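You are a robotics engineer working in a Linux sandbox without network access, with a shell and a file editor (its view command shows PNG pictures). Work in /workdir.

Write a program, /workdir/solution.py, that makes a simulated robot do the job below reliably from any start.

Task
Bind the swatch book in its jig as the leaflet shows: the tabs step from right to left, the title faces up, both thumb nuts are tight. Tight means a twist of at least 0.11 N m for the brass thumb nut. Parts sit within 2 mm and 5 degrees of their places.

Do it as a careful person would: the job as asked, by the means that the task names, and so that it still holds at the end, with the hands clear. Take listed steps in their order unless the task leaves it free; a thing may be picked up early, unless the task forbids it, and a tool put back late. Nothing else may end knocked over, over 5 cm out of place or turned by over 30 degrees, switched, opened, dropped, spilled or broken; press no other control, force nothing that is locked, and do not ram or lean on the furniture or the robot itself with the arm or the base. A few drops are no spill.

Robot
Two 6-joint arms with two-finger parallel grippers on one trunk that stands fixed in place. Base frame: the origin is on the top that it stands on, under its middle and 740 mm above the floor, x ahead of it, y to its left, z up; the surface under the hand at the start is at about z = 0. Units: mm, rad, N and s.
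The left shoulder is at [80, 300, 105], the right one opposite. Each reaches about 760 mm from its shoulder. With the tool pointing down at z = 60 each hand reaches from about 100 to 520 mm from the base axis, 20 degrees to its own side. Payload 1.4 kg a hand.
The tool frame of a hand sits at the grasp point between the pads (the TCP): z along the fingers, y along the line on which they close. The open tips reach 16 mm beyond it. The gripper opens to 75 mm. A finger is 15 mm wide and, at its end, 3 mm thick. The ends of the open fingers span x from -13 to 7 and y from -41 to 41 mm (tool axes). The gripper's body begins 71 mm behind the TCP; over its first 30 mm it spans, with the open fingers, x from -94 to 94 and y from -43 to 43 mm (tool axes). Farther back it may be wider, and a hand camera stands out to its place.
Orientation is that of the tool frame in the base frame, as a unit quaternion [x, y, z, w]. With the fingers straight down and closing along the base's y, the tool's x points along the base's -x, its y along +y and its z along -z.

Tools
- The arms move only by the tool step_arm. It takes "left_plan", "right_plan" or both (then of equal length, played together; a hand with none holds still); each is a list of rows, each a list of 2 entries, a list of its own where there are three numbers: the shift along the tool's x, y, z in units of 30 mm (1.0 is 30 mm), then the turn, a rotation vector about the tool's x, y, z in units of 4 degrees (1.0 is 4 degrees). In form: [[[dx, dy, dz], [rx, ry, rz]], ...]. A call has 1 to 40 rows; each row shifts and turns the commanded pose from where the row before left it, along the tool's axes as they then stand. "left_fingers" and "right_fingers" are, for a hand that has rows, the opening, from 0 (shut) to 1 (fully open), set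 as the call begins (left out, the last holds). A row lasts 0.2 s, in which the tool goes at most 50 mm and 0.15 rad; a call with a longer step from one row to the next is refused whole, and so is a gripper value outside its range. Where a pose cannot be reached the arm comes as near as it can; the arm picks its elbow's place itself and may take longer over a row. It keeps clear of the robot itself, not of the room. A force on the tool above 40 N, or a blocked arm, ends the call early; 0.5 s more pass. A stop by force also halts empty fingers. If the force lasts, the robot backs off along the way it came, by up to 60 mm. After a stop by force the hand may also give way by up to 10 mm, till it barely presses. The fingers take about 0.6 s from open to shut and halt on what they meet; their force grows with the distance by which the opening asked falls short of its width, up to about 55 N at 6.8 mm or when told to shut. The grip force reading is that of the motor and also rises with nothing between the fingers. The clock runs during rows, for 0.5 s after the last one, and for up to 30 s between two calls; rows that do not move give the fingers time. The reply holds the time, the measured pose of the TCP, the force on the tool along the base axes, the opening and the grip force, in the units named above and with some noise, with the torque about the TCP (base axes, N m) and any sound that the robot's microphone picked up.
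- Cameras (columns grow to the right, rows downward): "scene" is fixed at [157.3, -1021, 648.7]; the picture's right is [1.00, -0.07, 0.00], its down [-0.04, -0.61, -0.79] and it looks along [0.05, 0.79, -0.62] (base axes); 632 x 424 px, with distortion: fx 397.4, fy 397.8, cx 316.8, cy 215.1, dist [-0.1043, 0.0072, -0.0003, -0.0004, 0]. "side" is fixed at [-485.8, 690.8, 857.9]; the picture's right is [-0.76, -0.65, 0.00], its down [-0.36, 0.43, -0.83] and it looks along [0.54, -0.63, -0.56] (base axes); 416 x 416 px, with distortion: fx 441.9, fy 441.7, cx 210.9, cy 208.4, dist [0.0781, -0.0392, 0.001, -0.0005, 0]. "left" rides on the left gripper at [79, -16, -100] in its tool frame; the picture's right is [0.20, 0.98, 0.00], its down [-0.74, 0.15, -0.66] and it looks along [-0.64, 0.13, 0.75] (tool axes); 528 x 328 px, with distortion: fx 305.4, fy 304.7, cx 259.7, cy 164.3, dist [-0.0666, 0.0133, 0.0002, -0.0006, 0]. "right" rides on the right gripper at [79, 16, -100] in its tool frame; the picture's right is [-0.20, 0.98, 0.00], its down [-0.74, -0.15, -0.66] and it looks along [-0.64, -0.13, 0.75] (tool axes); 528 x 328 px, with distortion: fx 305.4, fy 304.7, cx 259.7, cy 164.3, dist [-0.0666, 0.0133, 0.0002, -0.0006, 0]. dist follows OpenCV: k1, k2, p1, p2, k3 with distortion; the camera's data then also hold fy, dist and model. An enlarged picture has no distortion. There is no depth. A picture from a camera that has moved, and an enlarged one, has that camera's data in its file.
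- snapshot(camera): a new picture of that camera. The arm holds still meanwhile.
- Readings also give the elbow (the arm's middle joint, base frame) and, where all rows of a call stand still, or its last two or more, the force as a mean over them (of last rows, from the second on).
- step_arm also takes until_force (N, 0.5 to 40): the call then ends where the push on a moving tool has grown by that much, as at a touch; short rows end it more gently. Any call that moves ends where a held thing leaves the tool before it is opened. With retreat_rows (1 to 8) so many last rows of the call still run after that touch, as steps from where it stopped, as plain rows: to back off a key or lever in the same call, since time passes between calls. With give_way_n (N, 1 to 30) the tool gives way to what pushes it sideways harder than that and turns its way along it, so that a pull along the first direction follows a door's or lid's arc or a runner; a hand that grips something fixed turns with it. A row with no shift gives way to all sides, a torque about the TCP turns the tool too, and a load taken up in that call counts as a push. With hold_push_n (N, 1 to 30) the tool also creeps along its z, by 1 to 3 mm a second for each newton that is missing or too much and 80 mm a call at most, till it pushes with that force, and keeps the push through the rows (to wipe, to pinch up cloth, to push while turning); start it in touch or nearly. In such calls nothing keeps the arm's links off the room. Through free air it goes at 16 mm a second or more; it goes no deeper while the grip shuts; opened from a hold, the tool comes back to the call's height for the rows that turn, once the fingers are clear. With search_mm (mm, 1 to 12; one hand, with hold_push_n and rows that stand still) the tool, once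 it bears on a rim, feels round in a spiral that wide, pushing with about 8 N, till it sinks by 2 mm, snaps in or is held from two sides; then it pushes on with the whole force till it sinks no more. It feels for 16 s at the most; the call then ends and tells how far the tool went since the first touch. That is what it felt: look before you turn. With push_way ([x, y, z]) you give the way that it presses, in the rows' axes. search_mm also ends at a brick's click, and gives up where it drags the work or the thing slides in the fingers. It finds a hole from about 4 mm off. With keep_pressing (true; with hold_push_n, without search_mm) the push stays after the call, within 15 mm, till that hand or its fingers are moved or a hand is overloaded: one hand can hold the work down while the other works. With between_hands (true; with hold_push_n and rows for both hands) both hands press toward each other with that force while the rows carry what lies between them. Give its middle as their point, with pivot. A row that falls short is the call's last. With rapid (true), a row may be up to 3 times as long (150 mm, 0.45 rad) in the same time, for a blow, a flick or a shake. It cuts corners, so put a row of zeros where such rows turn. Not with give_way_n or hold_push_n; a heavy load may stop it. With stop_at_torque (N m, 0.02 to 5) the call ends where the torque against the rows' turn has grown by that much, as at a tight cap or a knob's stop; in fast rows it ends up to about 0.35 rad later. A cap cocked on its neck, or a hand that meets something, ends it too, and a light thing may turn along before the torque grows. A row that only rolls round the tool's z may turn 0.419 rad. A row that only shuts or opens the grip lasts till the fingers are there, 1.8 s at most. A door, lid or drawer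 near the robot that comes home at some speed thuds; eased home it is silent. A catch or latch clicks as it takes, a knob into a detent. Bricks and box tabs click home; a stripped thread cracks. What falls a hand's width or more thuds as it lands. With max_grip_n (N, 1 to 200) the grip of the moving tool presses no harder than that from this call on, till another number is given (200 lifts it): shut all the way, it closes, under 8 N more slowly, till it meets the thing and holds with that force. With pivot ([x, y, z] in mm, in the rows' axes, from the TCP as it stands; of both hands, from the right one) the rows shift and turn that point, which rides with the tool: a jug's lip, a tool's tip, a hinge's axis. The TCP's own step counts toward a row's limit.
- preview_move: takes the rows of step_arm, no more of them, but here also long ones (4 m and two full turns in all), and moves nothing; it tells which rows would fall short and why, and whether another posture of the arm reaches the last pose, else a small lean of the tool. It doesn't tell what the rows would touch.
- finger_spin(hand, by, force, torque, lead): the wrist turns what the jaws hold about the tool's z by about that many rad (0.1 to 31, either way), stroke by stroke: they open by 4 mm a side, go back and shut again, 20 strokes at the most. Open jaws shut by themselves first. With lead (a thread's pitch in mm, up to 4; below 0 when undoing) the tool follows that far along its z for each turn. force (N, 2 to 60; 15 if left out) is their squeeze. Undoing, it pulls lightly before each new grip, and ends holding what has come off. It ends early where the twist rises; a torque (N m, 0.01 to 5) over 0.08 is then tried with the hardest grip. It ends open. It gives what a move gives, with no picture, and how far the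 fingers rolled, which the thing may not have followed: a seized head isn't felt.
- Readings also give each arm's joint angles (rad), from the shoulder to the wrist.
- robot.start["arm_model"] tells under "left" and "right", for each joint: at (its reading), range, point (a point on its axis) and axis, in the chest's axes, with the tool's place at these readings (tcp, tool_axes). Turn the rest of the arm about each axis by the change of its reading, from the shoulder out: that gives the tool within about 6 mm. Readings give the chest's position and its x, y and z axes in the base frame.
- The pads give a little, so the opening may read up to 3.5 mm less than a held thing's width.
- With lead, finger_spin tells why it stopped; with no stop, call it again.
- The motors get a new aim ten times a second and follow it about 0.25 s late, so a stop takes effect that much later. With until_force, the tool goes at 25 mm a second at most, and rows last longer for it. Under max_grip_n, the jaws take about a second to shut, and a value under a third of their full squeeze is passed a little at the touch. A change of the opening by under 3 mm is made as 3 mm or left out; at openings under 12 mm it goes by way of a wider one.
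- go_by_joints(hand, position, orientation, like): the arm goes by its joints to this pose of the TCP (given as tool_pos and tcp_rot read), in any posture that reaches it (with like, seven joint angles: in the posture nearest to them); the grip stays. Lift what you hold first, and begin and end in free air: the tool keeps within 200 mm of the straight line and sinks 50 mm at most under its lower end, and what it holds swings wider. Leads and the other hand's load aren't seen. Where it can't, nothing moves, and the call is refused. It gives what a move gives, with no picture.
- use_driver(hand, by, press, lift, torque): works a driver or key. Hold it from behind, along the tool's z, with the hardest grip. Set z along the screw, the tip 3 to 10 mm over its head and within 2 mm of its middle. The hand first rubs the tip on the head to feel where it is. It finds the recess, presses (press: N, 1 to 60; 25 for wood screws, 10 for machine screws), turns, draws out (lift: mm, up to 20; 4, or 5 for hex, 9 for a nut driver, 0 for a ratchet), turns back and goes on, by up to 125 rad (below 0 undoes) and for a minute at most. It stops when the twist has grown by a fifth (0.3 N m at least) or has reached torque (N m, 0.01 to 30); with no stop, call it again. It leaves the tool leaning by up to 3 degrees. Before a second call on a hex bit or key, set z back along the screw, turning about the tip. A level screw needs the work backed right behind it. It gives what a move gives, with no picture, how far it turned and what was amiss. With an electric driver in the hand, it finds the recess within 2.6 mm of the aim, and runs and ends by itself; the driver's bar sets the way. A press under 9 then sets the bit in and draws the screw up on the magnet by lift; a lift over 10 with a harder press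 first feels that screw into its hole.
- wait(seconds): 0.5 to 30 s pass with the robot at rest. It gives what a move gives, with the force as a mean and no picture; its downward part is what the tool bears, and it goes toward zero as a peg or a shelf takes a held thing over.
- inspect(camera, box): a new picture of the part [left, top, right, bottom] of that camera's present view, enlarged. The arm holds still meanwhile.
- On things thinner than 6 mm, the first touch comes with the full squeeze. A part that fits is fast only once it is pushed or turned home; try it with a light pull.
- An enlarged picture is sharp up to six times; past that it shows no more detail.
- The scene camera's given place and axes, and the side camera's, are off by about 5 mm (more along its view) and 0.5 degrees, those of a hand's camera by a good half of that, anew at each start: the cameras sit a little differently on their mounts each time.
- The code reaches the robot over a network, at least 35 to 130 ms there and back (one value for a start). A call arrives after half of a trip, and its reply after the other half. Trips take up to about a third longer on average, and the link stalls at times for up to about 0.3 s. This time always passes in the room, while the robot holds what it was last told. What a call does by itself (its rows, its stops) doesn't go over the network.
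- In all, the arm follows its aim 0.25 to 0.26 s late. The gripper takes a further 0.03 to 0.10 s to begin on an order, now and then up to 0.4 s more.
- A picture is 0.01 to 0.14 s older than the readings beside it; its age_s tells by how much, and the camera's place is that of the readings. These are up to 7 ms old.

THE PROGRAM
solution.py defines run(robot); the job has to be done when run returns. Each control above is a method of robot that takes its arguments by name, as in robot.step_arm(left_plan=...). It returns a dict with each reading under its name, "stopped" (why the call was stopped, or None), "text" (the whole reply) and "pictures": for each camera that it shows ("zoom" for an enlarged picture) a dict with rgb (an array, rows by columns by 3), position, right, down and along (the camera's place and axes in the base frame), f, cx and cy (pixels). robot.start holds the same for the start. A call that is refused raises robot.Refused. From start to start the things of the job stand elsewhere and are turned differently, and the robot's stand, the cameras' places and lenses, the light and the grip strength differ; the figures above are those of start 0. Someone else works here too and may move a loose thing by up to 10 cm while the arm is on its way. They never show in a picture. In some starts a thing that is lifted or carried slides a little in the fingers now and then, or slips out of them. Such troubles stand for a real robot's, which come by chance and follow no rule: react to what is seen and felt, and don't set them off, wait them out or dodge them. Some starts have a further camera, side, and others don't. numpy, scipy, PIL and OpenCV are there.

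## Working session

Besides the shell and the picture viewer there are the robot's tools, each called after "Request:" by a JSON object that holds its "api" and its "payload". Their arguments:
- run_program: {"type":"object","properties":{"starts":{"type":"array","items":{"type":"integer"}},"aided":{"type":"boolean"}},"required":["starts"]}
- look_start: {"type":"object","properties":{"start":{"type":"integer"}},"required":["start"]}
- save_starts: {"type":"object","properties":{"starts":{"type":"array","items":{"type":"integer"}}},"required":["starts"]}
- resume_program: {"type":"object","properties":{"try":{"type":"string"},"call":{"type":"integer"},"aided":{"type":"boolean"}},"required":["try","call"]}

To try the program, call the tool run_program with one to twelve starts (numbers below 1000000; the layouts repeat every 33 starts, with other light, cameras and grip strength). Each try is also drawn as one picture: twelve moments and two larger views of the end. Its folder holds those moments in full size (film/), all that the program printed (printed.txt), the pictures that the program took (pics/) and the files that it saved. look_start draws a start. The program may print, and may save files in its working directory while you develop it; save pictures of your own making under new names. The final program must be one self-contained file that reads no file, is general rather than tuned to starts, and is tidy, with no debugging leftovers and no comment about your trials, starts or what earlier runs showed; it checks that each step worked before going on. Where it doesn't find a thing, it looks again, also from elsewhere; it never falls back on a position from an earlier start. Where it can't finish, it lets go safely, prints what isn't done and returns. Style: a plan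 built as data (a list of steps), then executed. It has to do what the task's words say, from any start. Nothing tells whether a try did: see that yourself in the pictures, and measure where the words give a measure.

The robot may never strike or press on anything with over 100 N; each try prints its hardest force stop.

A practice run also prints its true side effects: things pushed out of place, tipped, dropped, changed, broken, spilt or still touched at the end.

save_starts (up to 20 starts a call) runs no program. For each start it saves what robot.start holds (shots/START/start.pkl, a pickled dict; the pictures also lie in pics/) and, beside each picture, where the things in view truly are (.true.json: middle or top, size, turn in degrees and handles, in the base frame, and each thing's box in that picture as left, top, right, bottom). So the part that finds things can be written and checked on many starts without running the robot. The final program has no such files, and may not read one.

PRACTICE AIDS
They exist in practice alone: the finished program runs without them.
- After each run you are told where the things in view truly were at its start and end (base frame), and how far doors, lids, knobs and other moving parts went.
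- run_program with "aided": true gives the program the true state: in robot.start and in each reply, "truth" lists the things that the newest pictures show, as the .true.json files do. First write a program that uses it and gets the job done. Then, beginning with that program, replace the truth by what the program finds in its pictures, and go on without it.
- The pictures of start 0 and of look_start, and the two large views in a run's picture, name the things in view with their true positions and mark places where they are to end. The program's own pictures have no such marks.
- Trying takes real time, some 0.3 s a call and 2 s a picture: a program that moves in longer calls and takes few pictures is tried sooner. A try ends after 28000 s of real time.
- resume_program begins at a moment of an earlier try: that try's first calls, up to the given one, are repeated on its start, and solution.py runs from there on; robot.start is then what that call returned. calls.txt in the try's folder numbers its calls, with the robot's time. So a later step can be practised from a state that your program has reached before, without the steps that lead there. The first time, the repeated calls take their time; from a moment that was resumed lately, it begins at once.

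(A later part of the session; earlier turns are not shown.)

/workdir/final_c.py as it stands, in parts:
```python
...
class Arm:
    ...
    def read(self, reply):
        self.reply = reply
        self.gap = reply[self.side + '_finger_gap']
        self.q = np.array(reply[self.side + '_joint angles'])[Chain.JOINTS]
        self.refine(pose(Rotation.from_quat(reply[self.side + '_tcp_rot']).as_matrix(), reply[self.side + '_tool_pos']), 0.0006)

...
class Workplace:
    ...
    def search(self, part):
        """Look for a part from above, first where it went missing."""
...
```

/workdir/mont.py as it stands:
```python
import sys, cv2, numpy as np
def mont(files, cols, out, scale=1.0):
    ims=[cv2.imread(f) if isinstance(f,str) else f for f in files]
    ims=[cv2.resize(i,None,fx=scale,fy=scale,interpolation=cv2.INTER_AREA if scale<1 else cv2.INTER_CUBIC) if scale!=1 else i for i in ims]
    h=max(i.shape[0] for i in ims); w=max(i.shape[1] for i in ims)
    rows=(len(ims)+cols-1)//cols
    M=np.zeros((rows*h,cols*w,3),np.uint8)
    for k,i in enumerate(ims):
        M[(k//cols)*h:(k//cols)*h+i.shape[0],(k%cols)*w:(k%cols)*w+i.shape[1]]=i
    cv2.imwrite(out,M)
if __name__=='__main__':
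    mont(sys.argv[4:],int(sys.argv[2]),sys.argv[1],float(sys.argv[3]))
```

Request:
{"api": "run_program", "payload": {"starts": [156,157,158,160,161,162,164,167,170,196,225,416]}}

```text
start 156: the program ran to its end; ended at 1296 s after 722 calls; force stops 0; side effects: none; picture: runs/054_start156/film.png
truly, at the start (base frame, mm): black swatch board middle [271.0, -270.0, 14.0], turned -172.0 degrees; purple swatch board middle [245.0, 325.0, 14.0], turned 172.0 degrees; blue swatch board middle [443.0, -179.0, 14.0], turned 7.0 degrees; teal swatch board middle [422.0, 289.0, 14.0], turned -7.0 degrees; green swatch board middle [263.0, -185.0, 14.0], turned -174.0 degrees; yellow swatch board middle [257.0, 411.0, 14.0], turned 174.0 degrees; orange swatch board middle [451.0, -264.0, 14.0], turned 4.0 degrees; red swatch board middle [231.0, 228.0, 14.0], turned -10.0 degrees; white swatch board middle [281.0, -368.0, 14.0], turned 5.0 degrees; brown front cover middle [434.0, 380.0, 14.0], turned -10.0 degrees; silver washer middle [361.0, 216.0, 14.0], turned -98.0 degrees; silver washer middle [410.0, -349.0, 14.0], turned -84.0 degrees; brass thumb nut middle [392.0, -12.0, 6.0], turned -145.0 degrees; brass thumb nut middle [351.0, -70.0, 6.0], turned 162.0 degrees; slatted rest middle [333.0, 307.0, 6.0], turned -98.0 degrees; slatted rest middle [361.0, -267.0, 6.0], turned -84.0 degrees
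truly, at the end (base frame, mm): black swatch board middle [264.0, -20.0, 12.0], turned -90.0 degrees; purple swatch board middle [264.0, -20.0, 15.0], turned -90.0 degrees; blue swatch board middle [264.0, -19.0, 18.0], turned -90.0 degrees; teal swatch board middle [263.0, -19.0, 21.0], turned -90.0 degrees; green swatch board middle [264.0, -20.0, 24.0], turned -90.0 degrees; yellow swatch board middle [263.0, -20.0, 27.0], turned -90.0 degrees; orange swatch board middle [263.0, -19.0, 30.0], turned -90.0 degrees; red swatch board middle [264.0, -20.0, 33.0], turned -90.0 degrees; white swatch board middle [263.0, -19.0, 36.0], turned -90.0 degrees; brown front cover middle [269.0, -20.0, 39.0], turned -90.0 degrees; silver washer middle [280.0, -60.0, 42.0], turned -72.0 degrees; silver washer middle [279.0, 21.0, 42.0], turned 41.0 degrees; brass thumb nut middle [392.0, -12.0, 6.0], turned -145.0 degrees; brass thumb nut middle [276.0, 15.0, 56.0], turned -171.0 degrees; slatted rest middle [333.0, 307.0, 6.0], turned -98.0 degrees; slatted rest middle [361.0, -267.0, 6.0], turned -84.0 degrees
first nut, attempt 1: the first nut is not where it was
first nut, attempt 2: the first nut does not show on the posts
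first nut, attempt 3: the first nut is not where it was
first nut, attempt 4: the first nut is not where it was
first nut, attempt 5: the first nut is not where it was
first nut, attempt 6: the first nut is not where it was
first nut, attempt 7: the first nut is not where it was
first nut, attempt 8: the first nut is not where it was
first nut, attempt 9: the first nut is not where it was
first nut, attempt 10: the first nut is not where it was
Not done: first nut, second nut

start 157: the program ran to its end; ended at 1661 s after 867 calls; force stops 0; side effects: none; picture: runs/054_start157/film.png
truly, at the start (base frame, mm): black swatch board middle [178.0, -532.0, 14.0], turned -179.0 degrees; purple swatch board middle [233.0, 83.0, 14.0], turned -166.0 degrees; blue swatch board middle [359.0, -461.0, 14.0], turned 0.0 degrees; teal swatch board middle [410.0, 116.0, 14.0], turned 15.0 degrees; green swatch board middle [179.0, -446.0, 14.0], turned 179.0 degrees; yellow swatch board middle [211.0, 166.0, 14.0], turned -164.0 degrees; orange swatch board middle [358.0, -547.0, 14.0], turned -3.0 degrees; red swatch board middle [257.0, -12.0, 14.0], turned 12.0 degrees; white swatch board middle [177.0, -630.0, 14.0], turned -2.0 degrees; brown front cover middle [388.0, 205.0, 14.0], turned 12.0 degrees; silver washer middle [382.0, 26.0, 14.0], turned -76.0 degrees; silver washer middle [307.0, -626.0, 14.0], turned -91.0 degrees; brass thumb nut middle [412.0, -226.0, 6.0], turned -137.0 degrees; brass thumb nut middle [331.0, -236.0, 6.0], turned 125.0 degrees; back cover middle [264.0, -220.0, 30.0], turned -90.0 degrees; slatted rest middle [322.0, 100.0, 6.0], turned -76.0 degrees
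truly, at the end (base frame, mm): black swatch board middle [264.0, -221.0, 12.0], turned -90.0 degrees; purple swatch board middle [264.0, -221.0, 15.0], turned -90.0 degrees; blue swatch board middle [264.0, -220.0, 18.0], turned -90.0 degrees; teal swatch board middle [264.0, -220.0, 21.0], turned -90.0 degrees; green swatch board middle [264.0, -221.0, 24.0], turned -90.0 degrees; yellow swatch board middle [264.0, -220.0, 27.0], turned -90.0 degrees; orange swatch board middle [264.0, -220.0, 30.0], turned -90.0 degrees; red swatch board middle [264.0, -220.0, 33.0], turned -90.0 degrees; white swatch board middle [264.0, -220.0, 36.0], turned -90.0 degrees; brown front cover middle [270.0, -221.0, 39.0], turned -90.0 degrees; silver washer middle [280.0, -260.0, 43.0], turned -158.0 degrees; silver washer middle [280.0, -180.0, 43.0], turned 16.0 degrees; brass thumb nut middle [280.0, -260.0, 51.0], turned -151.0 degrees; brass thumb nut middle [280.0, -180.0, 51.0], turned 136.0 degrees; slatted rest middle [268.0, -539.0, 6.0], turned -91.0 degrees; green furniture middle [220.0, 675.0, 6.0], turned -2.0 degrees
The book is bound.

start 158: the program ran to its end; ended at 1812 s after 886 calls; force stops 0; side effects: none; picture: runs/054_start158/film.png
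truly, at the start (base frame, mm): black swatch board middle [183.0, -491.0, 14.0], turned -169.0 degrees; purple swatch board middle [260.0, 88.0, 14.0], turned -177.0 degrees; blue swatch board middle [350.0, -390.0, 14.0], turned 10.0 degrees; teal swatch board middle [440.0, 85.0, 14.0], turned 4.0 degrees; green swatch board middle [170.0, -406.0, 14.0], turned -171.0 degrees; yellow swatch board middle [255.0, 174.0, 14.0], turned -175.0 degrees; orange swatch board middle [363.0, -475.0, 14.0], turned 7.0 degrees; red swatch board middle [264.0, -10.0, 14.0], turned 1.0 degrees; white swatch board middle [199.0, -588.0, 14.0], turned 8.0 degrees; brown front cover middle [436.0, 177.0, 14.0], turned 1.0 degrees; silver washer middle [394.0, 3.0, 14.0], turned -87.0 degrees; silver washer middle [326.0, -562.0, 14.0], turned -81.0 degrees; brass thumb nut middle [504.0, -141.0, 6.0], turned -35.0 degrees; brass thumb nut middle [422.0, -250.0, 6.0], turned -148.0 degrees; back cover middle [264.0, -220.0, 30.0], turned -90.0 degrees; slatted rest middle [350.0, 87.0, 6.0], turned -87.0 degrees
truly, at the end (base frame, mm): black swatch board middle [265.0, -220.0, 12.0], turned -89.0 degrees; purple swatch board middle [265.0, -220.0, 15.0], turned -90.0 degrees; blue swatch board middle [265.0, -220.0, 18.0], turned -90.0 degrees; teal swatch board middle [264.0, -220.0, 21.0], turned -90.0 degrees; green swatch board middle [264.0, -220.0, 24.0], turned -90.0 degrees; yellow swatch board middle [264.0, -220.0, 27.0], turned -90.0 degrees; orange swatch board middle [264.0, -220.0, 30.0], turned -90.0 degrees; red swatch board middle [264.0, -220.0, 33.0], turned -90.0 degrees; white swatch board middle [264.0, -220.0, 36.0], turned -90.0 degrees; brown front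 cover middle [271.0, -220.0, 39.0], turned -90.0 degrees; silver washer middle [281.0, -261.0, 43.0], turned -160.0 degrees; silver washer middle [280.0, -180.0, 43.0], turned 13.0 degrees; brass thumb nut middle [280.0, -260.0, 51.0], turned -60.0 degrees; brass thumb nut middle [280.0, -180.0, 51.0], turned -134.0 degrees; slatted rest middle [273.0, -483.0, 6.0], turned -81.0 degrees; back cover middle [264.0, -220.0, 29.0], turned -90.0 degrees
The book is bound.

start 160: the program ran to its end; ended at 1894 s after 972 calls; force stops 0; side effects: none; picture: runs/054_start160/film.png
truly, at the start (base frame, mm): black swatch board middle [240.0, -281.0, 14.0], turned 174.0 degrees; purple swatch board middle [238.0, 311.0, 14.0], turned 165.0 degrees; blue swatch board middle [429.0, -232.0, 14.0], turned -7.0 degrees; teal swatch board middle [410.0, 254.0, 14.0], turned -14.0 degrees; green swatch board middle [252.0, -196.0, 14.0], turned 172.0 degrees; yellow swatch board middle [260.0, 394.0, 14.0], turned 167.0 degrees; orange swatch board middle [417.0, -317.0, 14.0], turned -10.0 degrees; red swatch board middle [214.0, 216.0, 14.0], turned -17.0 degrees; white swatch board middle [228.0, -378.0, 14.0], turned -9.0 degrees; brown front cover middle [433.0, 343.0, 14.0], turned -17.0 degrees; silver washer middle [341.0, 189.0, 14.0], turned -105.0 degrees; silver washer middle [357.0, -390.0, 14.0], turned -98.0 degrees; brass thumb nut middle [432.0, 37.0, 6.0], turned -67.0 degrees; brass thumb nut middle [369.0, 37.0, 6.0], turned -133.0 degrees; slatted rest middle [324.0, 282.0, 6.0], turned -105.0 degrees; slatted rest middle [329.0, -299.0, 6.0], turned -98.0 degrees
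truly, at the end (base frame, mm): black swatch board middle [264.0, 29.0, 12.0], turned -91.0 degrees; purple swatch board middle [264.0, 30.0, 15.0], turned -90.0 degrees; blue swatch board middle [263.0, 29.0, 18.0], turned -91.0 degrees; teal swatch board middle [264.0, 30.0, 21.0], turned -90.0 degrees; green swatch board middle [264.0, 30.0, 24.0], turned -90.0 degrees; yellow swatch board middle [264.0, 29.0, 27.0], turned -90.0 degrees; orange swatch board middle [264.0, 30.0, 30.0], turned -90.0 degrees; red swatch board middle [264.0, 29.0, 33.0], turned -90.0 degrees; white swatch board middle [264.0, 29.0, 36.0], turned -90.0 degrees; brown front cover middle [270.0, 30.0, 39.0], turned -90.0 degrees; silver washer middle [280.0, -10.0, 43.0], turned -67.0 degrees; silver washer middle [280.0, 70.0, 43.0], turned 44.0 degrees; brass thumb nut middle [280.0, 70.0, 51.0], turned -87.0 degrees; brass thumb nut middle [280.0, -10.0, 51.0], turned -160.0 degrees; slatted rest middle [329.0, -299.0, 6.0], turned -98.0 degrees; slatted rest middle [324.0, 282.0, 6.0], turned -105.0 degrees
The book is bound.

start 161: the program ran to its end; ended at 1824 s after 919 calls; force stops 0; side effects: none; picture: runs/054_start161/film.png
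truly, at the start (base frame, mm): black swatch board middle [272.0, -437.0, 14.0], turned 180.0 degrees; purple swatch board middle [263.0, 186.0, 14.0], turned -165.0 degrees; blue swatch board middle [456.0, -371.0, 14.0], turned -1.0 degrees; teal swatch board middle [440.0, 223.0, 14.0], turned 16.0 degrees; green swatch board middle [276.0, -351.0, 14.0], turned 178.0 degrees; yellow swatch board middle [240.0, 269.0, 14.0], turned -163.0 degrees; orange swatch board middle [452.0, -457.0, 14.0], turned -4.0 degrees; red swatch board middle [289.0, 92.0, 14.0], turned 13.0 degrees; white swatch board middle [268.0, -535.0, 14.0], turned -3.0 degrees; brown front cover middle [416.0, 312.0, 14.0], turned 13.0 degrees; silver washer middle [413.0, 132.0, 14.0], turned -75.0 degrees; silver washer middle [398.0, -534.0, 14.0], turned -92.0 degrees; brass thumb nut middle [489.0, -40.0, 6.0], turned 11.0 degrees; brass thumb nut middle [408.0, -120.0, 6.0], turned -100.0 degrees; slatted rest middle [352.0, 205.0, 6.0], turned -75.0 degrees; slatted rest middle [362.0, -447.0, 6.0], turned -92.0 degrees
truly, at the end (base frame, mm): black swatch board middle [264.0, -119.0, 12.0], turned -91.0 degrees; purple swatch board middle [265.0, -119.0, 15.0], turned -90.0 degrees; blue swatch board middle [265.0, -119.0, 18.0], turned -90.0 degrees; teal swatch board middle [265.0, -119.0, 21.0], turned -90.0 degrees; green swatch board middle [264.0, -120.0, 24.0], turned -90.0 degrees; yellow swatch board middle [264.0, -120.0, 27.0], turned -90.0 degrees; orange swatch board middle [264.0, -119.0, 30.0], turned -90.0 degrees; red swatch board middle [265.0, -119.0, 33.0], turned -90.0 degrees; white swatch board middle [265.0, -119.0, 36.0], turned -90.0 degrees; brown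 front cover middle [271.0, -119.0, 39.0], turned -90.0 degrees; silver washer middle [280.0, -160.0, 43.0], turned -79.0 degrees; silver washer middle [281.0, -80.0, 43.0], turned 28.0 degrees; brass thumb nut middle [280.0, -80.0, 51.0], turned 11.0 degrees; brass thumb nut middle [280.0, -160.0, 51.0], turned -114.0 degrees; slatted rest middle [362.0, -447.0, 6.0], turned -92.0 degrees; slatted rest middle [352.0, 205.0, 6.0], turned -75.0 degrees
The book is bound.

start 162: the program ran to its end; ended at 2006 s after 1037 calls; force stops 0; side effects: none; picture: runs/054_start162/film.png
truly, at the start (base frame, mm): black swatch board middle [186.0, -513.0, 14.0], turned 161.0 degrees; purple swatch board middle [260.0, 113.0, 14.0], turned 179.0 degrees; blue swatch board middle [381.0, -508.0, 14.0], turned -20.0 degrees; teal swatch board middle [440.0, 100.0, 14.0], turned 0.0 degrees; green swatch board middle [217.0, -433.0, 14.0], turned 159.0 degrees; yellow swatch board middle [261.0, 199.0, 14.0], turned -179.0 degrees; orange swatch board middle [350.0, -589.0, 14.0], turned -23.0 degrees; red swatch board middle [259.0, 15.0, 14.0], turned -3.0 degrees; white swatch board middle [151.0, -605.0, 14.0], turned -22.0 degrees; brown front cover middle [441.0, 192.0, 14.0], turned -3.0 degrees; silver washer middle [390.0, 20.0, 14.0], turned -91.0 degrees; silver washer middle [275.0, -646.0, 14.0], turned -111.0 degrees; brass thumb nut middle [327.0, -186.0, 6.0], turned -106.0 degrees; brass thumb nut middle [481.0, -257.0, 6.0], turned -108.0 degrees; back cover middle [264.0, -220.0, 30.0], turned -90.0 degrees; slatted rest middle [350.0, 106.0, 6.0], turned -91.0 degrees
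truly, at the end (base frame, mm): black swatch board middle [265.0, -220.0, 12.0], turned -90.0 degrees; purple swatch board middle [265.0, -220.0, 15.0], turned -90.0 degrees; blue swatch board middle [265.0, -220.0, 18.0], turned -90.0 degrees; teal swatch board middle [265.0, -220.0, 21.0], turned -90.0 degrees; green swatch board middle [264.0, -220.0, 24.0], turned -90.0 degrees; yellow swatch board middle [264.0, -220.0, 27.0], turned -90.0 degrees; orange swatch board middle [265.0, -220.0, 30.0], turned -90.0 degrees; red swatch board middle [265.0, -220.0, 33.0], turned -90.0 degrees; white swatch board middle [265.0, -220.0, 36.0], turned -90.0 degrees; brown front cover middle [271.0, -221.0, 39.0], turned -89.0 degrees; silver washer middle [280.0, -260.0, 43.0], turned -158.0 degrees; silver washer middle [281.0, -180.0, 43.0], turned 17.0 degrees; brass thumb nut middle [280.0, -180.0, 51.0], turned -111.0 degrees; brass thumb nut middle [280.0, -260.0, 51.0], turned 126.0 degrees; slatted rest middle [268.0, -551.0, 6.0], turned -111.0 degrees; green furniture middle [220.0, 675.0, 6.0], turned -2.0 degrees
first nut, attempt 1: the first nut does not show on its post
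first nut, attempt 2: the first nut does not show on the posts
first nut, attempt 3: the first nut is not where it was
first nut, attempt 4: the first nut is not where it was
first nut, attempt 5: the first nut is not clear to see
first nut, attempt 6: the first nut is not where it was
first nut, attempt 7: the first nut is not where it was
second nut, attempt 1: the second nut is not where it was
second nut, attempt 2: the second nut is not where it was
The book is bound.

start 164: the program ran to its end; ended at 1730 s after 882 calls; force stops 0; side effects: none; picture: runs/054_start164/film.png
truly, at the start (base frame, mm): black swatch board middle [188.0, -512.0, 14.0], turned 179.0 degrees; purple swatch board middle [243.0, 138.0, 14.0], turned 167.0 degrees; blue swatch board middle [372.0, -448.0, 14.0], turned -2.0 degrees; teal swatch board middle [415.0, 85.0, 14.0], turned -12.0 degrees; green swatch board middle [193.0, -426.0, 14.0], turned 177.0 degrees; yellow swatch board middle [262.0, 222.0, 14.0], turned 169.0 degrees; orange swatch board middle [367.0, -534.0, 14.0], turned -5.0 degrees; red swatch board middle [220.0, 43.0, 14.0], turned -15.0 degrees; white swatch board middle [183.0, -610.0, 14.0], turned -4.0 degrees; brown front cover middle [436.0, 175.0, 14.0], turned -15.0 degrees; silver washer middle [348.0, 19.0, 14.0], turned -103.0 degrees; silver washer middle [313.0, -611.0, 14.0], turned -93.0 degrees; brass thumb nut middle [456.0, -117.0, 6.0], turned -119.0 degrees; brass thumb nut middle [352.0, -240.0, 6.0], turned -12.0 degrees; back cover middle [264.0, -220.0, 30.0], turned -90.0 degrees; slatted rest middle [329.0, 112.0, 6.0], turned -103.0 degrees
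truly, at the end (base frame, mm): black swatch board middle [265.0, -220.0, 12.0], turned -90.0 degrees; purple swatch board middle [265.0, -220.0, 15.0], turned -90.0 degrees; blue swatch board middle [264.0, -220.0, 18.0], turned -90.0 degrees; teal swatch board middle [265.0, -220.0, 21.0], turned -90.0 degrees; green swatch board middle [265.0, -220.0, 24.0], turned -90.0 degrees; yellow swatch board middle [265.0, -221.0, 27.0], turned -90.0 degrees; orange swatch board middle [264.0, -221.0, 30.0], turned -90.0 degrees; red swatch board middle [265.0, -221.0, 33.0], turned -90.0 degrees; white swatch board middle [264.0, -221.0, 36.0], turned -90.0 degrees; brown front cover middle [271.0, -220.0, 39.0], turned -90.0 degrees; silver washer middle [281.0, -260.0, 43.0], turned -156.0 degrees; silver washer middle [280.0, -180.0, 43.0], turned 15.0 degrees; brass thumb nut middle [280.0, -260.0, 51.0], turned -153.0 degrees; brass thumb nut middle [280.0, -180.0, 51.0], turned -8.0 degrees; slatted rest middle [278.0, -523.0, 6.0], turned -93.0 degrees; back cover middle [264.0, -220.0, 29.0], turned -90.0 degrees
The book is bound.

start 167: the program ran to its end; ended at 2015 s after 1008 calls; force stops 0; side effects: none; picture: runs/054_start167/film.png
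truly, at the start (base frame, mm): black swatch board middle [233.0, -277.0, 14.0], turned 177.0 degrees; purple swatch board middle [222.0, 267.0, 14.0], turned -173.0 degrees; blue swatch board middle [419.0, -217.0, 14.0], turned -4.0 degrees; teal swatch board middle [402.0, 278.0, 14.0], turned 8.0 degrees; green swatch board middle [240.0, -191.0, 14.0], turned 175.0 degrees; yellow swatch board middle [211.0, 352.0, 14.0], turned -171.0 degrees; orange swatch board middle [411.0, -303.0, 14.0], turned -7.0 degrees; red swatch board middle [235.0, 169.0, 14.0], turned 5.0 degrees; white swatch board middle [225.0, -375.0, 14.0], turned -6.0 degrees; brown front cover middle [390.0, 369.0, 14.0], turned 5.0 degrees; silver washer middle [363.0, 192.0, 14.0], turned -83.0 degrees; silver washer middle [355.0, -379.0, 14.0], turned -95.0 degrees; brass thumb nut middle [413.0, -60.0, 6.0], turned -6.0 degrees; brass thumb nut middle [379.0, -121.0, 6.0], turned -160.0 degrees; slatted rest middle [322.0, -290.0, 6.0], turned -95.0 degrees; slatted rest middle [312.0, 272.0, 6.0], turned -83.0 degrees
truly, at the end (base frame, mm): black swatch board middle [264.0, -20.0, 12.0], turned -90.0 degrees; purple swatch board middle [264.0, -20.0, 15.0], turned -90.0 degrees; blue swatch board middle [264.0, -20.0, 18.0], turned -90.0 degrees; teal swatch board middle [264.0, -20.0, 21.0], turned -91.0 degrees; green swatch board middle [264.0, -20.0, 24.0], turned -91.0 degrees; yellow swatch board middle [264.0, -20.0, 27.0], turned -90.0 degrees; orange swatch board middle [264.0, -20.0, 30.0], turned -90.0 degrees; red swatch board middle [264.0, -20.0, 33.0], turned -91.0 degrees; white swatch board middle [264.0, -20.0, 36.0], turned -90.0 degrees; brown front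 cover middle [270.0, -20.0, 39.0], turned -90.0 degrees; silver washer middle [280.0, -60.0, 43.0], turned -78.0 degrees; silver washer middle [280.0, 19.0, 43.0], turned 49.0 degrees; brass thumb nut middle [280.0, 20.0, 51.0], turned -3.0 degrees; brass thumb nut middle [280.0, -60.0, 51.0], turned -163.0 degrees; slatted rest middle [312.0, 273.0, 6.0], turned -83.0 degrees; slatted rest middle [322.0, -290.0, 6.0], turned -95.0 degrees
The book is bound.

start 170: the program ran to its end; ended at 1731 s after 869 calls; force stops 0; side effects: none; picture: runs/054_start170/film.png
truly, at the start (base frame, mm): black swatch board middle [197.0, -577.0, 14.0], turned -158.0 degrees; purple swatch board middle [208.0, 121.0, 14.0], turned 168.0 degrees; blue swatch board middle [340.0, -445.0, 14.0], turned 21.0 degrees; teal swatch board middle [382.0, 73.0, 14.0], turned -11.0 degrees; green swatch board middle [167.0, -497.0, 14.0], turned -160.0 degrees; yellow swatch board middle [225.0, 205.0, 14.0], turned 170.0 degrees; orange swatch board middle [370.0, -526.0, 14.0], turned 18.0 degrees; red swatch board middle [188.0, 25.0, 14.0], turned -14.0 degrees; white swatch board middle [232.0, -669.0, 14.0], turned 19.0 degrees; brown front cover middle [400.0, 163.0, 14.0], turned -14.0 degrees; silver washer middle [317.0, 5.0, 14.0], turned -102.0 degrees; silver washer middle [351.0, -618.0, 14.0], turned -70.0 degrees; brass thumb nut middle [464.0, -164.0, 6.0], turned -173.0 degrees; brass thumb nut middle [465.0, -232.0, 6.0], turned -152.0 degrees; back cover middle [264.0, -220.0, 30.0], turned -90.0 degrees; slatted rest middle [295.0, 97.0, 6.0], turned -102.0 degrees
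truly, at the end (base frame, mm): black swatch board middle [264.0, -221.0, 12.0], turned -90.0 degrees; purple swatch board middle [265.0, -220.0, 15.0], turned -90.0 degrees; blue swatch board middle [264.0, -220.0, 18.0], turned -90.0 degrees; teal swatch board middle [264.0, -220.0, 21.0], turned -90.0 degrees; green swatch board middle [264.0, -221.0, 24.0], turned -89.0 degrees; yellow swatch board middle [264.0, -221.0, 27.0], turned -90.0 degrees; orange swatch board middle [264.0, -220.0, 30.0], turned -90.0 degrees; red swatch board middle [264.0, -220.0, 33.0], turned -89.0 degrees; white swatch board middle [264.0, -220.0, 36.0], turned -90.0 degrees; brown front cover middle [270.0, -221.0, 39.0], turned -90.0 degrees; silver washer middle [280.0, -260.0, 43.0], turned -156.0 degrees; silver washer middle [280.0, -180.0, 43.0], turned 12.0 degrees; brass thumb nut middle [280.0, -180.0, 51.0], turned -166.0 degrees; brass thumb nut middle [280.0, -260.0, 51.0], turned -166.0 degrees; slatted rest middle [284.0, -551.0, 6.0], turned -70.0 degrees; green furniture middle [220.0, 675.0, 6.0], turned -2.0 degrees
The book is bound.

start 196: the program ran to its end; ended at 1881 s after 946 calls; force stops 0; side effects: none; picture: runs/054_start196/film.png
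truly, at the start (base frame, mm): black swatch board middle [43.0, -544.0, 14.0], turned -170.0 degrees; purple swatch board middle [171.0, 35.0, 14.0], turned -171.0 degrees; blue swatch board middle [211.0, -445.0, 14.0], turned 9.0 degrees; teal swatch board middle [351.0, 51.0, 14.0], turned 10.0 degrees; green swatch board middle [31.0, -459.0, 14.0], turned -172.0 degrees; yellow swatch board middle [158.0, 120.0, 14.0], turned -169.0 degrees; orange swatch board middle [222.0, -530.0, 14.0], turned 6.0 degrees; red swatch board middle [186.0, -62.0, 14.0], turned 7.0 degrees; white swatch board middle [57.0, -641.0, 14.0], turned 7.0 degrees; brown front cover middle [337.0, 142.0, 14.0], turned 7.0 degrees; silver washer middle [314.0, -35.0, 14.0], turned -81.0 degrees; silver washer middle [185.0, -616.0, 14.0], turned -82.0 degrees; brass thumb nut middle [350.0, -159.0, 6.0], turned 72.0 degrees; brass thumb nut middle [300.0, -202.0, 6.0], turned -115.0 degrees; leaflet middle [549.0, -221.0, 133.0], turned -90.0 degrees; binding post carton middle [610.0, 230.0, 30.0], turned -93.0 degrees
truly, at the end (base frame, mm): black swatch board middle [164.0, -219.0, 12.0], turned -90.0 degrees; purple swatch board middle [164.0, -220.0, 15.0], turned -90.0 degrees; blue swatch board middle [165.0, -220.0, 18.0], turned -90.0 degrees; teal swatch board middle [164.0, -220.0, 21.0], turned -90.0 degrees; green swatch board middle [164.0, -220.0, 24.0], turned -90.0 degrees; yellow swatch board middle [165.0, -220.0, 27.0], turned -90.0 degrees; orange swatch board middle [164.0, -220.0, 30.0], turned -90.0 degrees; red swatch board middle [164.0, -220.0, 33.0], turned -90.0 degrees; white swatch board middle [165.0, -220.0, 36.0], turned -90.0 degrees; brown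 front cover middle [171.0, -220.0, 39.0], turned -91.0 degrees; silver washer middle [179.0, -261.0, 43.0], turned -42.0 degrees; silver washer middle [181.0, -180.0, 43.0], turned 28.0 degrees; brass thumb nut middle [180.0, -260.0, 51.0], turned 39.0 degrees; brass thumb nut middle [180.0, -180.0, 51.0], turned -110.0 degrees; slatted rest middle [133.0, -537.0, 6.0], turned -82.0 degrees; green furniture middle [120.0, 675.0, 6.0], turned -2.0 degrees
green board, attempt 1: the right arm fell short
second nut, attempt 1: the second nut is not where it was
The book is bound.

start 225: the program ran to its end; ended at 2011 s after 971 calls; force stops 0; side effects: none; picture: runs/054_start225/film.png
truly, at the start (base frame, mm): black swatch board middle [230.0, -270.0, 14.0], turned -174.0 degrees; purple swatch board middle [252.0, 345.0, 14.0], turned 168.0 degrees; blue swatch board middle [404.0, -184.0, 14.0], turned 5.0 degrees; teal swatch board middle [425.0, 295.0, 14.0], turned -11.0 degrees; green swatch board middle [224.0, -184.0, 14.0], turned -176.0 degrees; yellow swatch board middle [269.0, 429.0, 14.0], turned 170.0 degrees; orange swatch board middle [410.0, -269.0, 14.0], turned 2.0 degrees; red swatch board middle [231.0, 249.0, 14.0], turned -14.0 degrees; white swatch board middle [237.0, -368.0, 14.0], turned 3.0 degrees; brown front cover middle [444.0, 385.0, 14.0], turned -14.0 degrees; silver washer middle [359.0, 228.0, 14.0], turned -102.0 degrees; silver washer middle [366.0, -353.0, 14.0], turned -86.0 degrees; brass thumb nut middle [504.0, 5.0, 6.0], turned -105.0 degrees; brass thumb nut middle [382.0, 45.0, 6.0], turned 38.0 degrees; slatted rest middle [338.0, 320.0, 6.0], turned -102.0 degrees; slatted rest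 middle [320.0, -270.0, 6.0], turned -86.0 degrees
truly, at the end (base frame, mm): black swatch board middle [264.0, 30.0, 12.0], turned -91.0 degrees; purple swatch board middle [264.0, 31.0, 15.0], turned -91.0 degrees; blue swatch board middle [265.0, 30.0, 18.0], turned -90.0 degrees; teal swatch board middle [265.0, 30.0, 21.0], turned -90.0 degrees; green swatch board middle [264.0, 30.0, 24.0], turned -90.0 degrees; yellow swatch board middle [265.0, 30.0, 27.0], turned -90.0 degrees; orange swatch board middle [265.0, 29.0, 30.0], turned -90.0 degrees; red swatch board middle [264.0, 30.0, 33.0], turned -90.0 degrees; white swatch board middle [264.0, 31.0, 36.0], turned -90.0 degrees; brown front cover middle [270.0, 30.0, 39.0], turned -90.0 degrees; silver washer middle [279.0, -11.0, 43.0], turned 144.0 degrees; silver washer middle [280.0, 70.0, 43.0], turned 43.0 degrees; brass thumb nut middle [280.0, 70.0, 51.0], turned -51.0 degrees; brass thumb nut middle [280.0, -10.0, 51.0], turned 23.0 degrees; slatted rest middle [320.0, -270.0, 6.0], turned -86.0 degrees; slatted rest middle [338.0, 320.0, 6.0], turned -102.0 degrees
blue board, attempt 1: the right arm fell short
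The book is bound.

start 416: the program ran to its end; ended at 1961 s after 956 calls; force stops 0; side effects: none; picture: runs/054_start416/film.png
truly, at the start (base frame, mm): black swatch board middle [527.0, -463.0, 14.0], turned -129.0 degrees; purple swatch board middle [165.0, 20.0, 14.0], turned -139.0 degrees; blue swatch board middle [591.0, -278.0, 14.0], turned 50.0 degrees; teal swatch board middle [308.0, 129.0, 14.0], turned 42.0 degrees; green swatch board middle [463.0, -406.0, 14.0], turned -131.0 degrees; yellow swatch board middle [108.0, 84.0, 14.0], turned -137.0 degrees; orange swatch board middle [655.0, -335.0, 14.0], turned 47.0 degrees; red swatch board middle [229.0, -54.0, 14.0], turned 39.0 degrees; white swatch board middle [601.0, -527.0, 14.0], turned 48.0 degrees; brown front cover middle [248.0, 198.0, 14.0], turned 39.0 degrees; silver washer middle [323.0, 36.0, 14.0], turned -49.0 degrees; silver washer middle [683.0, -426.0, 14.0], turned -41.0 degrees; brass thumb nut middle [443.0, -98.0, 6.0], turned -34.0 degrees; brass thumb nut middle [495.0, -199.0, 6.0], turned -99.0 degrees; binding post carton middle [339.0, 453.0, 30.0], turned -48.0 degrees; slatted rest middle [236.0, 74.0, 6.0], turned -49.0 degrees
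truly, at the end (base frame, mm): black swatch board middle [342.0, -181.0, 12.0], turned -46.0 degrees; purple swatch board middle [343.0, -181.0, 15.0], turned -46.0 degrees; blue swatch board middle [343.0, -181.0, 18.0], turned -46.0 degrees; teal swatch board middle [342.0, -181.0, 21.0], turned -46.0 degrees; green swatch board middle [343.0, -181.0, 24.0], turned -46.0 degrees; yellow swatch board middle [342.0, -181.0, 27.0], turned -46.0 degrees; orange swatch board middle [343.0, -182.0, 30.0], turned -46.0 degrees; red swatch board middle [343.0, -181.0, 33.0], turned -46.0 degrees; white swatch board middle [342.0, -181.0, 36.0], turned -46.0 degrees; brown front cover middle [347.0, -177.0, 39.0], turned -46.0 degrees; silver washer middle [326.0, -141.0, 43.0], turned -137.0 degrees; silver washer middle [382.0, -199.0, 43.0], turned 4.0 degrees; brass thumb nut middle [382.0, -198.0, 51.0], turned -55.0 degrees; brass thumb nut middle [326.0, -142.0, 51.0], turned -93.0 degrees; binding post carton middle [339.0, 453.0, 30.0], turned -48.0 degrees; spare type carton middle [88.0, 697.0, 25.0], turned -49.0 degrees
second washer, attempt 1: the second washer is not where it was
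second washer, attempt 2: the second washer is not clear to see
The book is bound.
```

```bash
cd /workdir; md5sum solution.py final_c.py; ls runs/054_start156/pics | grep png | sort -n | tail -75 | tr '\n' ' '; echo; tail -n 135 runs/054_start156/calls.txt | awk '{printf "%s:%s:%s ", $1,$2,substr($4,1,4)}'
```

```text
41f2fe90e899c801a348c63b95af6fde  solution.py
41f2fe90e899c801a348c63b95af6fde  final_c.py
603_zoom.png 606_zoom.png 610_zoom.png 612_zoom.png 620_zoom.png 621_left.png 622_zoom.png 625_zoom.png 626_left.png 629_zoom.png 630_left.png 631_zoom.png 636_zoom.png 640_zoom.png 641_right.png 645_right.png 647_right.png 648_zoom.png 651_zoom.png 653_zoom.png 656_zoom.png 663_zoom.png 664_right.png 665_zoom.png 669_zoom.png 670_right.png 673_zoom.png 674_right.png 677_zoom.png 679_right.png 680_zoom.png 682_zoom.png 688_left.png 690_left.png 691_zoom.png 695_zoom.png 696_left.png 700_left.png 702_left.png 703_zoom.png 706_zoom.png 707_left.png 711_left.png 713_left.png 714_zoom.png 717_zoom.png 718_left.png 722_left.png 724_left.png 725_zoom.png 728_zoom.png 729_left.png 734_left.png 736_left.png 737_zoom.png 740_zoom.png 741_left.png 745_left.png 746_zoom.png 748_left.png 749_zoom.png 752_zoom.png 753_left.png 757_left.png 758_zoom.png 760_left.png 761_zoom.png 764_zoom.png 765_left.png 769_left.png 770_zoom.png 772_left.png 773_zoom.png 777_zoom.png 778_left.png 
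588:1071.5:step 589:1077.8:step 590:1077.9:snap 591:1080.0:step 592:1080.0:snap 593:1080.1:insp 594:1081.2:go_b 595:1086.8:step 596:1086.8:insp 597:1090.2:step 598:1090.3:insp 599:1094.5:step 600:1094.6:insp 601:1096.4:step 602:1098.0:step 603:1099.5:step 604:1101.1:step 605:1103.4:step 606:1106.6:step 607:1106.7:insp 608:1106.7:snap 609:1107.2:insp 610:1110.7:step 611:1114.8:step 612:1119.0:step 613:1119.1:insp 614:1119.1:snap 615:1120.9:step 616:1122.7:step 617:1122.8:insp 618:1122.8:snap 619:1124.4:step 620:1126.8:step 621:1126.9:insp 622:1129.5:step 623:1129.6:snap 624:1130.0:insp 625:1131.9:step 626:1132.0:insp 627:1134.5:step 628:1136.0:step 629:1137.8:step 630:1143.4:step 631:1147.3:step 632:1147.4:snap 633:1149.4:step 634:1149.5:snap 635:1149.6:insp 636:1150.7:go_b 637:1156.0:step 638:1156.1:insp 639:1156.7:snap 640:1158.3:step 641:1160.1:step 642:1166.1:step 643:1166.2:snap 644:1168.2:step 645:1168.2:snap 646:1168.4:insp 647:1169.4:go_b 648:1174.8:step 649:1174.8:insp 650:1175.5:snap 651:1177.1:step 652:1178.8:step 653:1184.6:step 654:1184.7:snap 655:1186.7:step 656:1186.8:snap 657:1186.9:insp 658:1188.0:go_b 659:1193.3:step 660:1193.4:insp 661:1194.0:snap 662:1195.6:step 663:1197.4:step 664:1203.2:step 665:1203.2:snap 666:1205.3:step 667:1205.3:snap 668:1205.4:insp 669:1206.5:go_b 670:1211.9:step 671:1211.9:insp 672:1212.6:snap 673:1214.2:step 674:1216.0:step 675:1221.8:step 676:1221.8:snap 677:1223.8:step 678:1223.9:snap 679:1224.0:insp 680:1225.1:go_b 681:1230.4:step 682:1230.5:insp 683:1231.1:snap 684:1232.7:step 685:1234.5:step 686:1240.2:step 687:1240.3:snap 688:1240.4:insp 689:1242.4:step 690:1242.5:snap 691:1242.6:insp 692:1243.7:go_b 693:1249.0:step 694:1249.1:insp 695:1249.7:snap 696:1251.5:step 697:1253.2:step 698:1259.0:step 699:1259.1:snap 700:1259.2:insp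 701:1261.2:step 702:1261.3:snap 703:1261.4:insp 704:1262.5:go_b 705:1267.8:step 706:1267.9:insp 707:1268.5:snap 708:1270.1:step 709:1271.9:step 710:1277.7:step 711:1277.7:snap 712:1277.8:insp 713:1279.8:step 714:1279.9:snap 715:1280.0:insp 716:1281.0:go_b 717:1286.4:step 718:1286.5:insp 719:1287.1:snap 720:1288.8:step 721:1290.6:step 722:1295.5:step 
```

```bash
cd /workdir; P=runs/054_start156/pics; python3 mont.py v/m.png 4 0.72 $(for n in 663_zoom 664_right 665_zoom 669_zoom 670_right 673_zoom 674_right 677_zoom 679_right 680_zoom 682_zoom 688_left 690_left 691_zoom 695_zoom 696_left; do echo $P/$n.png; done)
```

```text
(no output)
```

View /workdir/v/m.png

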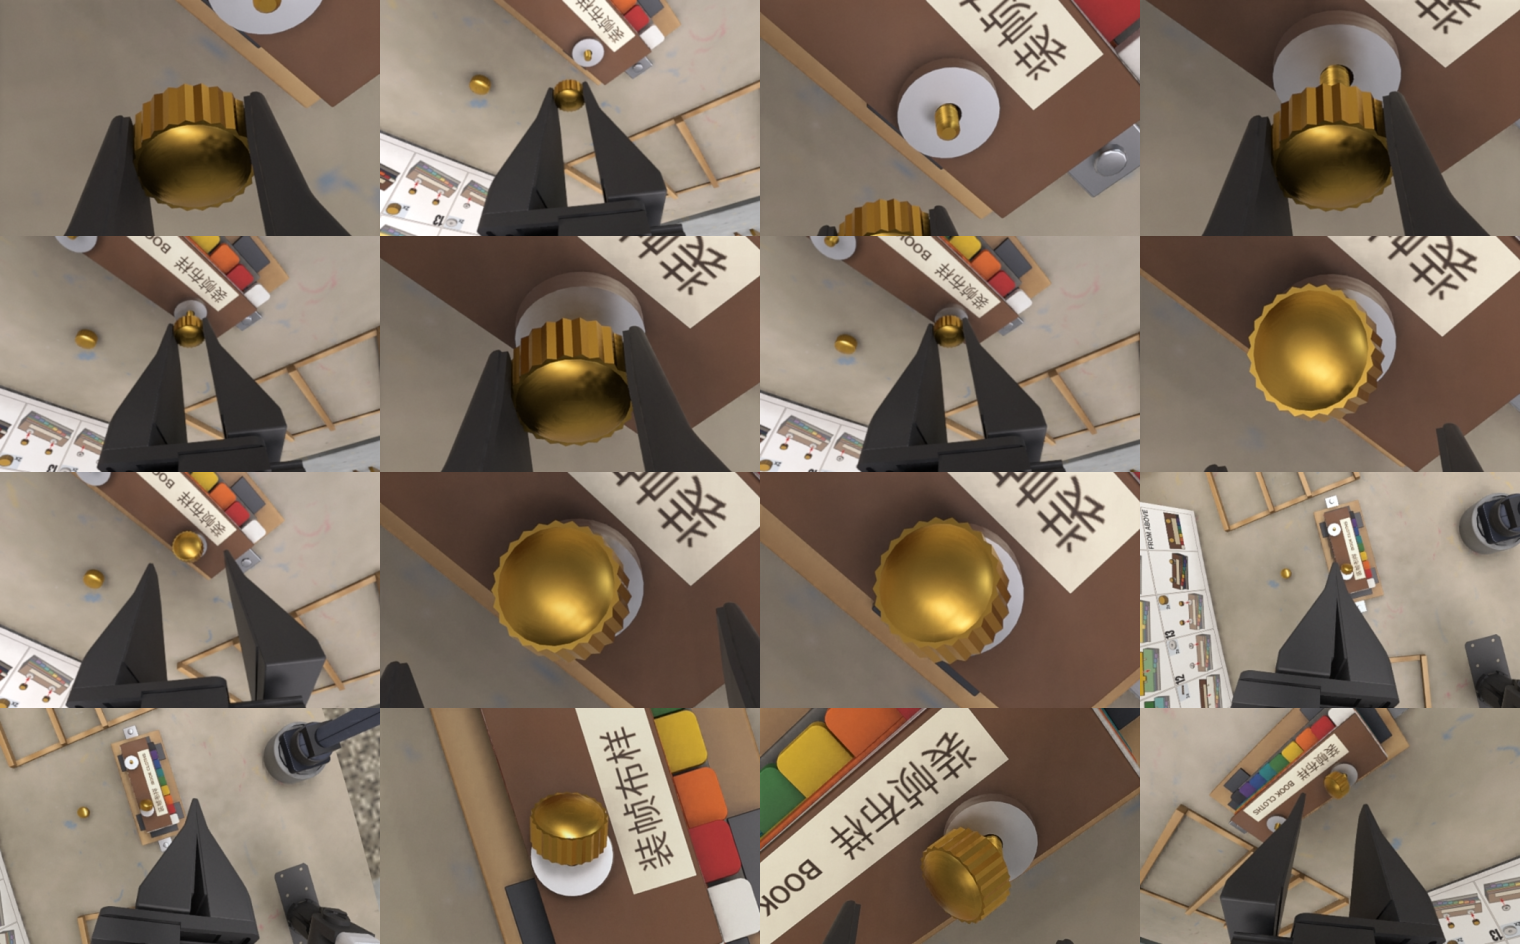

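```bash
cd /workdir; P=runs/054_start162/pics; ls $P | grep png | sort -n | awk -F_ '$1>=640 && $1<=900' | tr '\n' ' '
```

```text
640_right.png 644_zoom.png 645_right.png 648_zoom.png 650_zoom.png 652_right.png 653_zoom.png 655_zoom.png 657_zoom.png 659_zoom.png 661_zoom.png 668_zoom.png 669_zoom.png 673_right.png 674_zoom.png 676_zoom.png 681_right.png 683_right.png 684_zoom.png 687_zoom.png 688_right.png 692_right.png 693_zoom.png 697_zoom.png 698_right.png 702_right.png 703_zoom.png 706_zoom.png 708_zoom.png 713_zoom.png 714_right.png 718_right.png 719_zoom.png 722_zoom.png 723_right.png 724_zoom.png 729_zoom.png 731_zoom.png 738_zoom.png 739_right.png 740_zoom.png 742_zoom.png 743_right.png 745_zoom.png 746_right.png 748_zoom.png 749_right.png 751_zoom.png 752_right.png 755_zoom.png 756_right.png 759_zoom.png 761_right.png 762_zoom.png 764_zoom.png 766_zoom.png 768_zoom.png 774_zoom.png 781_zoom.png 783_zoom.png 789_zoom.png 795_zoom.png 801_zoom.png 808_zoom.png 814_zoom.png 820_zoom.png 826_zoom.png 832_zoom.png 839_zoom.png 845_zoom.png 851_zoom.png 857_zoom.png 863_zoom.png 869_zoom.png 876_zoom.png 882_zoom.png 888_zoom.png 894_zoom.png 900_right.png 
```

```bash
cd /workdir; python3 - <<'E'
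import glob,re
rows=[]
for f in sorted(glob.glob('runs/04[3-9]_*/log.txt')+glob.glob('runs/05*_*/log.txt')):
    L=open(f).read().split('\n'); nut=False
    for i,l in enumerate(L):
        m=re.search(r'CK (\w+ \w+) call',l)
        if m: nut='nut' in m.group(1)
        if nut and 'on posts' in l:
            seen=[x for x in L[max(0,i-14):i] if '  seen' in x]
            nxt=[x for x in L[i+1:i+8] if 'seated' in x or 'TROUBLE' in x or 'pulled' in x]
            print(f[5:17], seen[-1].split('seen')[1][:26] if seen else '', '|', l.split('on posts')[1][:60], '|', nxt[0].split(None,1)[1][:60] if nxt else '')
E
```

```text
045_start69/  [ 0.36 -0.16] 61.02 |  [-1.06  0.59] 49.26 0.25 [1.3, -0.9, 9.0] | seated [-0.75  0.4   0.92  0.1  -0.14 -0.01]
046_start69/  [-0.15 -0.34] 59.18 |  [-0.76  0.2 ] 48.69 1.57 [0.8, -0.8, 6.7] | seated [-1.15  0.57  1.05  0.1  -0.17 -0.08]
046_start69/  [-0.09  0.55] 60.12 |  [-0.82 -0.67] 49.75 0.49 [2.4, 0.5, 5.9] | seated [ 1.28 -0.49  0.99  0.21 -0.12 -0.01]
047_start102  [-0.49 -0.23] 56.44 |  [-0.42  0.83] 48.93 0.89 [1.5, -1.1, 9.6] | seated [-1.08  0.78  0.89  0.25 -0.07  0.04]
047_start102  [0.56 0.14] 58.64 |  [-0.92 -0.56] 49.64 0.8 [0.9, 0.3, 6.0] | seated [ 1.65  0.06  1.54  0.05 -0.09 -0.08]
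047_start104  [-0.17  0.03] 59.23 |  [-0.41  0.06] 49.62 0.87 [1.3, 0.5, 6.5] | seated [ 0.48 -0.81  1.21  0.08 -0.03  0.02]
047_start104  [-0.08 -0.25] 60.08 |  [-0.4   0.31] 48.95 0.65 [1.2, -1.8, 7.6] | seated [ 0.51 -0.58  0.76  0.06 -0.02 -0.  ]
047_start110  [-0.12  0.07] 60.15 |  [-0.64 -0.08] 49.68 0.49 [1.8, 2.2, 9.0] | seated [ 0.69 -1.31  0.88  0.11  0.1   0.  ]
047_start110  [0.29 0.03] 62.13 |  [ 1.39 -2.67] 53.44 9.14 [3.7, -7.9, 3.9] | pulled -1.94 3.53 -4.49 [0.5, 1.2, -4.6]
047_start126  [-0.29 -0.15] 59.67 |  [0.58 2.78] 48.78 3.27 [1.1, -0.3, 4.1] | pulled 2.72 2.47 0.08 [3.3, -0.3, -5.7]
047_start130  [-0.04 -0.72] 58.38 |  [-0.1   0.74] 48.68 1.66 [1.3, -1.2, 9.7] | seated [-0.16 -1.13  0.73  0.04  0.08  0.02]
047_start130  [ 0.3  -0.12] 58.31 |  [0.36 0.41] 48.71 2.04 [1.5, -1.3, 9.8] | seated [-0.03 -1.2   0.53  0.22  0.04 -0.11]
048_start109  [ 0.3  -0.41] 58.67 |  [-0.41 -0.31] 48.99 0.78 [3.1, 0.0, 6.4] | seated [ 0.78 -0.57  0.98  0.1  -0.08  0.02]
048_start109  [ 0.48 -0.08] 60.07 |  [-0.16  0.17] 48.53 1.37 [1.9, -0.5, 8.4] | seated [ 0.69 -0.8   0.76  0.12  0.02 -0.03]
048_start112  [-0.23  0.47] 59.85 |  [-1.37  0.24] 49.51 1.67 [5.4, 6.8, 6.9] | seated [ 1.61 -1.16  0.33  0.05  0.04  0.12]
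048_start112  [-0.04  0.26] 58.62 |  [-0.41 -0.24] 49.01 0.34 [1.1, 0.2, 5.7] | seated [ 0.56 -1.21  0.85  0.13 -0.09 -0.12]
048_start113  [0.   0.41] 59.85 |  [-0.28 -0.21] 48.91 1.46 [-0.7, -0.8, 7.1] | seated [ 0.71 -0.68  1.23  0.13 -0.04  0.01]
048_start113  [ 0.12 -0.64] 60.59 |  [-0.08  0.29] 48.4 1.83 [1.1, -0.7, 9.2] | seated [-0.1  -0.67  0.58  0.16 -0.06 -0.02]
048_start114  [-0.32 -0.48] 58.88 |  [ 0.03 -0.01] 49.14 1.85 [2.8, -1.1, 7.7] | seated [ 0.46 -1.18  1.61  0.01  0.08 -0.01]
048_start114  [ 0.08 -0.  ] 60.62 |  [-0.14  0.13] 48.47 1.77 [-1.4, -1.7, 7.6] | seated [ 0.8  -1.    1.02  0.11  0.11 -0.05]
048_start116  [-0.16  0.05] 59.9 |  [-0.15  0.78] 48.3 1.73 [2.0, 0.2, 8.3] | seated [ 0.9  -0.86  0.62  0.11  0.02 -0.02]
048_start116  [0.35 0.25] 59.38 |  [ 0.38 -0.  ] 47.75 2.18 [-0.8, -2.2, 6.5] | seated [ 0.03 -1.31  0.29  0.09  0.15 -0.03]
048_start117  [ 0.07 -0.41] 60.08 |  [-0.33 -0.01] 49.19 1.35 [1.3, -0.6, 9.5] | seated [ 1.26 -0.76  0.99 -0.01  0.08 -0.08]
048_start117  [-0.31 -0.  ] 60.18 |  [0.05 0.35] 48.59 1.47 [-2.0, -1.4, 8.2] | seated [ 0.42 -0.25  0.    0.25  0.14 -0.07]
048_start121  [-0.13  0.12] 58.28 |  [-0.72  0.03] 49.44 0.32 [2.2, -0.1, 7.6] | seated [ 0.3  -0.93  1.17  0.09 -0.11 -0.  ]
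048_start121  [ 0.52 -0.42] 59.18 |  [-0.37 -0.02] 48.77 1.28 [0.9, -1.8, 8.4] | seated [ 0.02 -0.77  0.72  0.11 -0.08  0.05]
048_start122  [ 0.47 -0.32] 60.78 |  [0.17 0.18] 48.85 1.48 [-0.2, -0.5, 6.9] | seated [ 0.4  -0.76  0.99  0.09  0.02 -0.05]
048_start122  [-0.24 -0.36] 59.72 |  [-0.28  0.13] 48.15 1.92 [0.9, 0.1, 6.7] | seated [ 0.6  -0.99  0.51  0.1   0.04 -0.06]
048_start143  [-0.29 -0.09] 57.3 |  [-0.14  0.54] 48.75 1.55 [2.1, 1.2, 6.3] | seated [ 0.93 -1.25  0.37  0.06 -0.01  0.03]
048_start143  [-0.14  0.05] 59.27 |  [-0.15  0.38] 48.28 1.22 [1.0, 0.0, 8.2] | seated [ 0.21 -1.24 -0.05  0.13  0.   -0.05]
048_start159  [-0.47  0.32] 59.83 |  [ 0.23 -0.22] 49.15 1.8 [1.1, -0.8, 6.0] | seated [-1.06  0.13  0.52  0.11  0.08 -0.02]
048_start159  [ 0.58 -0.02] 58.42 |  [-0.55 -0.78] 48.82 0.29 [0.7, -1.1, 6.5] | seated [ 0.93  1.08  1.15  0.08  0.01 -0.02]
049_start152  [ 0.47 -0.4 ] 59.25 |  [0.27 0.16] 48.1 1.73 [1.7, -0.7, 6.9] | seated [ 1.12  0.16 -0.04  0.29 -0.13 -0.07]
049_start152  [ 0.09 -0.17] 57.79 |  [0.44 0.42] 48.59 1.8 [-0.6, -1.9, 6.0] | seated [ 0.75 -0.79  0.17  0.29  0.03 -0.06]
053_start251  [ 0.46 -0.25] 58.89 |  [0.1  0.04] 48.48 1.45 [1.5, 0.2, 7.3] | seated [ 1.31  0.27  0.03  0.32 -0.03 -0.01]
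053_start251  [0.03 0.37] 59.93 |  [0.09 0.73] 48.99 0.57 [2.6, 0.1, 7.1] | seated [ 0.76 -0.86  0.51  0.31 -0.02 -0.04]
053_start317  [-0.03 -0.13] 59.55 |  [-0.5   0.73] 48.49 1.41 [-1.2, -2.1, 5.9] | seated [-0.   -0.32  0.31  0.28 -0.08  0.02]
053_start317  [ 0.04 -0.16] 58.81 |  [0.3 0.6] 48.53 1.98 [2.4, 0.2, 7.1] | seated [ 0.41  0.04  0.34  0.28 -0.   -0.02]
053_start350  [-0.02 -0.04] 61.69 |  [-0.2  -0.36] 48.86 1.12 [2.4, 1.2, 8.2] | seated [ 0.83  0.15  0.59  0.19 -0.07 -0.07]
053_start350  [-0.39 -0.24] 59.14 |  [-0.23  0.07] 48.95 1.77 [3.7, 0.7, 9.3] | seated [ 0.76 -1.12  0.72  0.21 -0.09 -0.05]
053_start383  [-0.14  0.03] 59.87 |  [-0.42  0.04] 48.89 0.38 [2.0, -1.0, 8.5] | seated [ 1.05 -0.02  0.16  0.29 -0.12 -0.04]
053_start383  [ 0.07 -0.53] 59.15 |  [-0.13  0.43] 49.06 1.23 [1.9, -1.4, 6.6] | seated [ 0.44 -0.71  0.55  0.3  -0.03 -0.04]
```

```bash
cd /workdir; P=runs/054_start162/pics; python3 mont.py v/m.png 4 0.72 $(for n in 639_zoom 644_zoom 648_zoom 650_zoom 653_zoom 655_zoom 657_zoom 659_zoom 661_zoom 668_zoom 674_zoom 684_zoom 687_zoom 697_zoom 708_zoom 722_zoom; do [ -f $P/$n.png ] && echo $P/$n.png; done)
```

```text
(no output)
```

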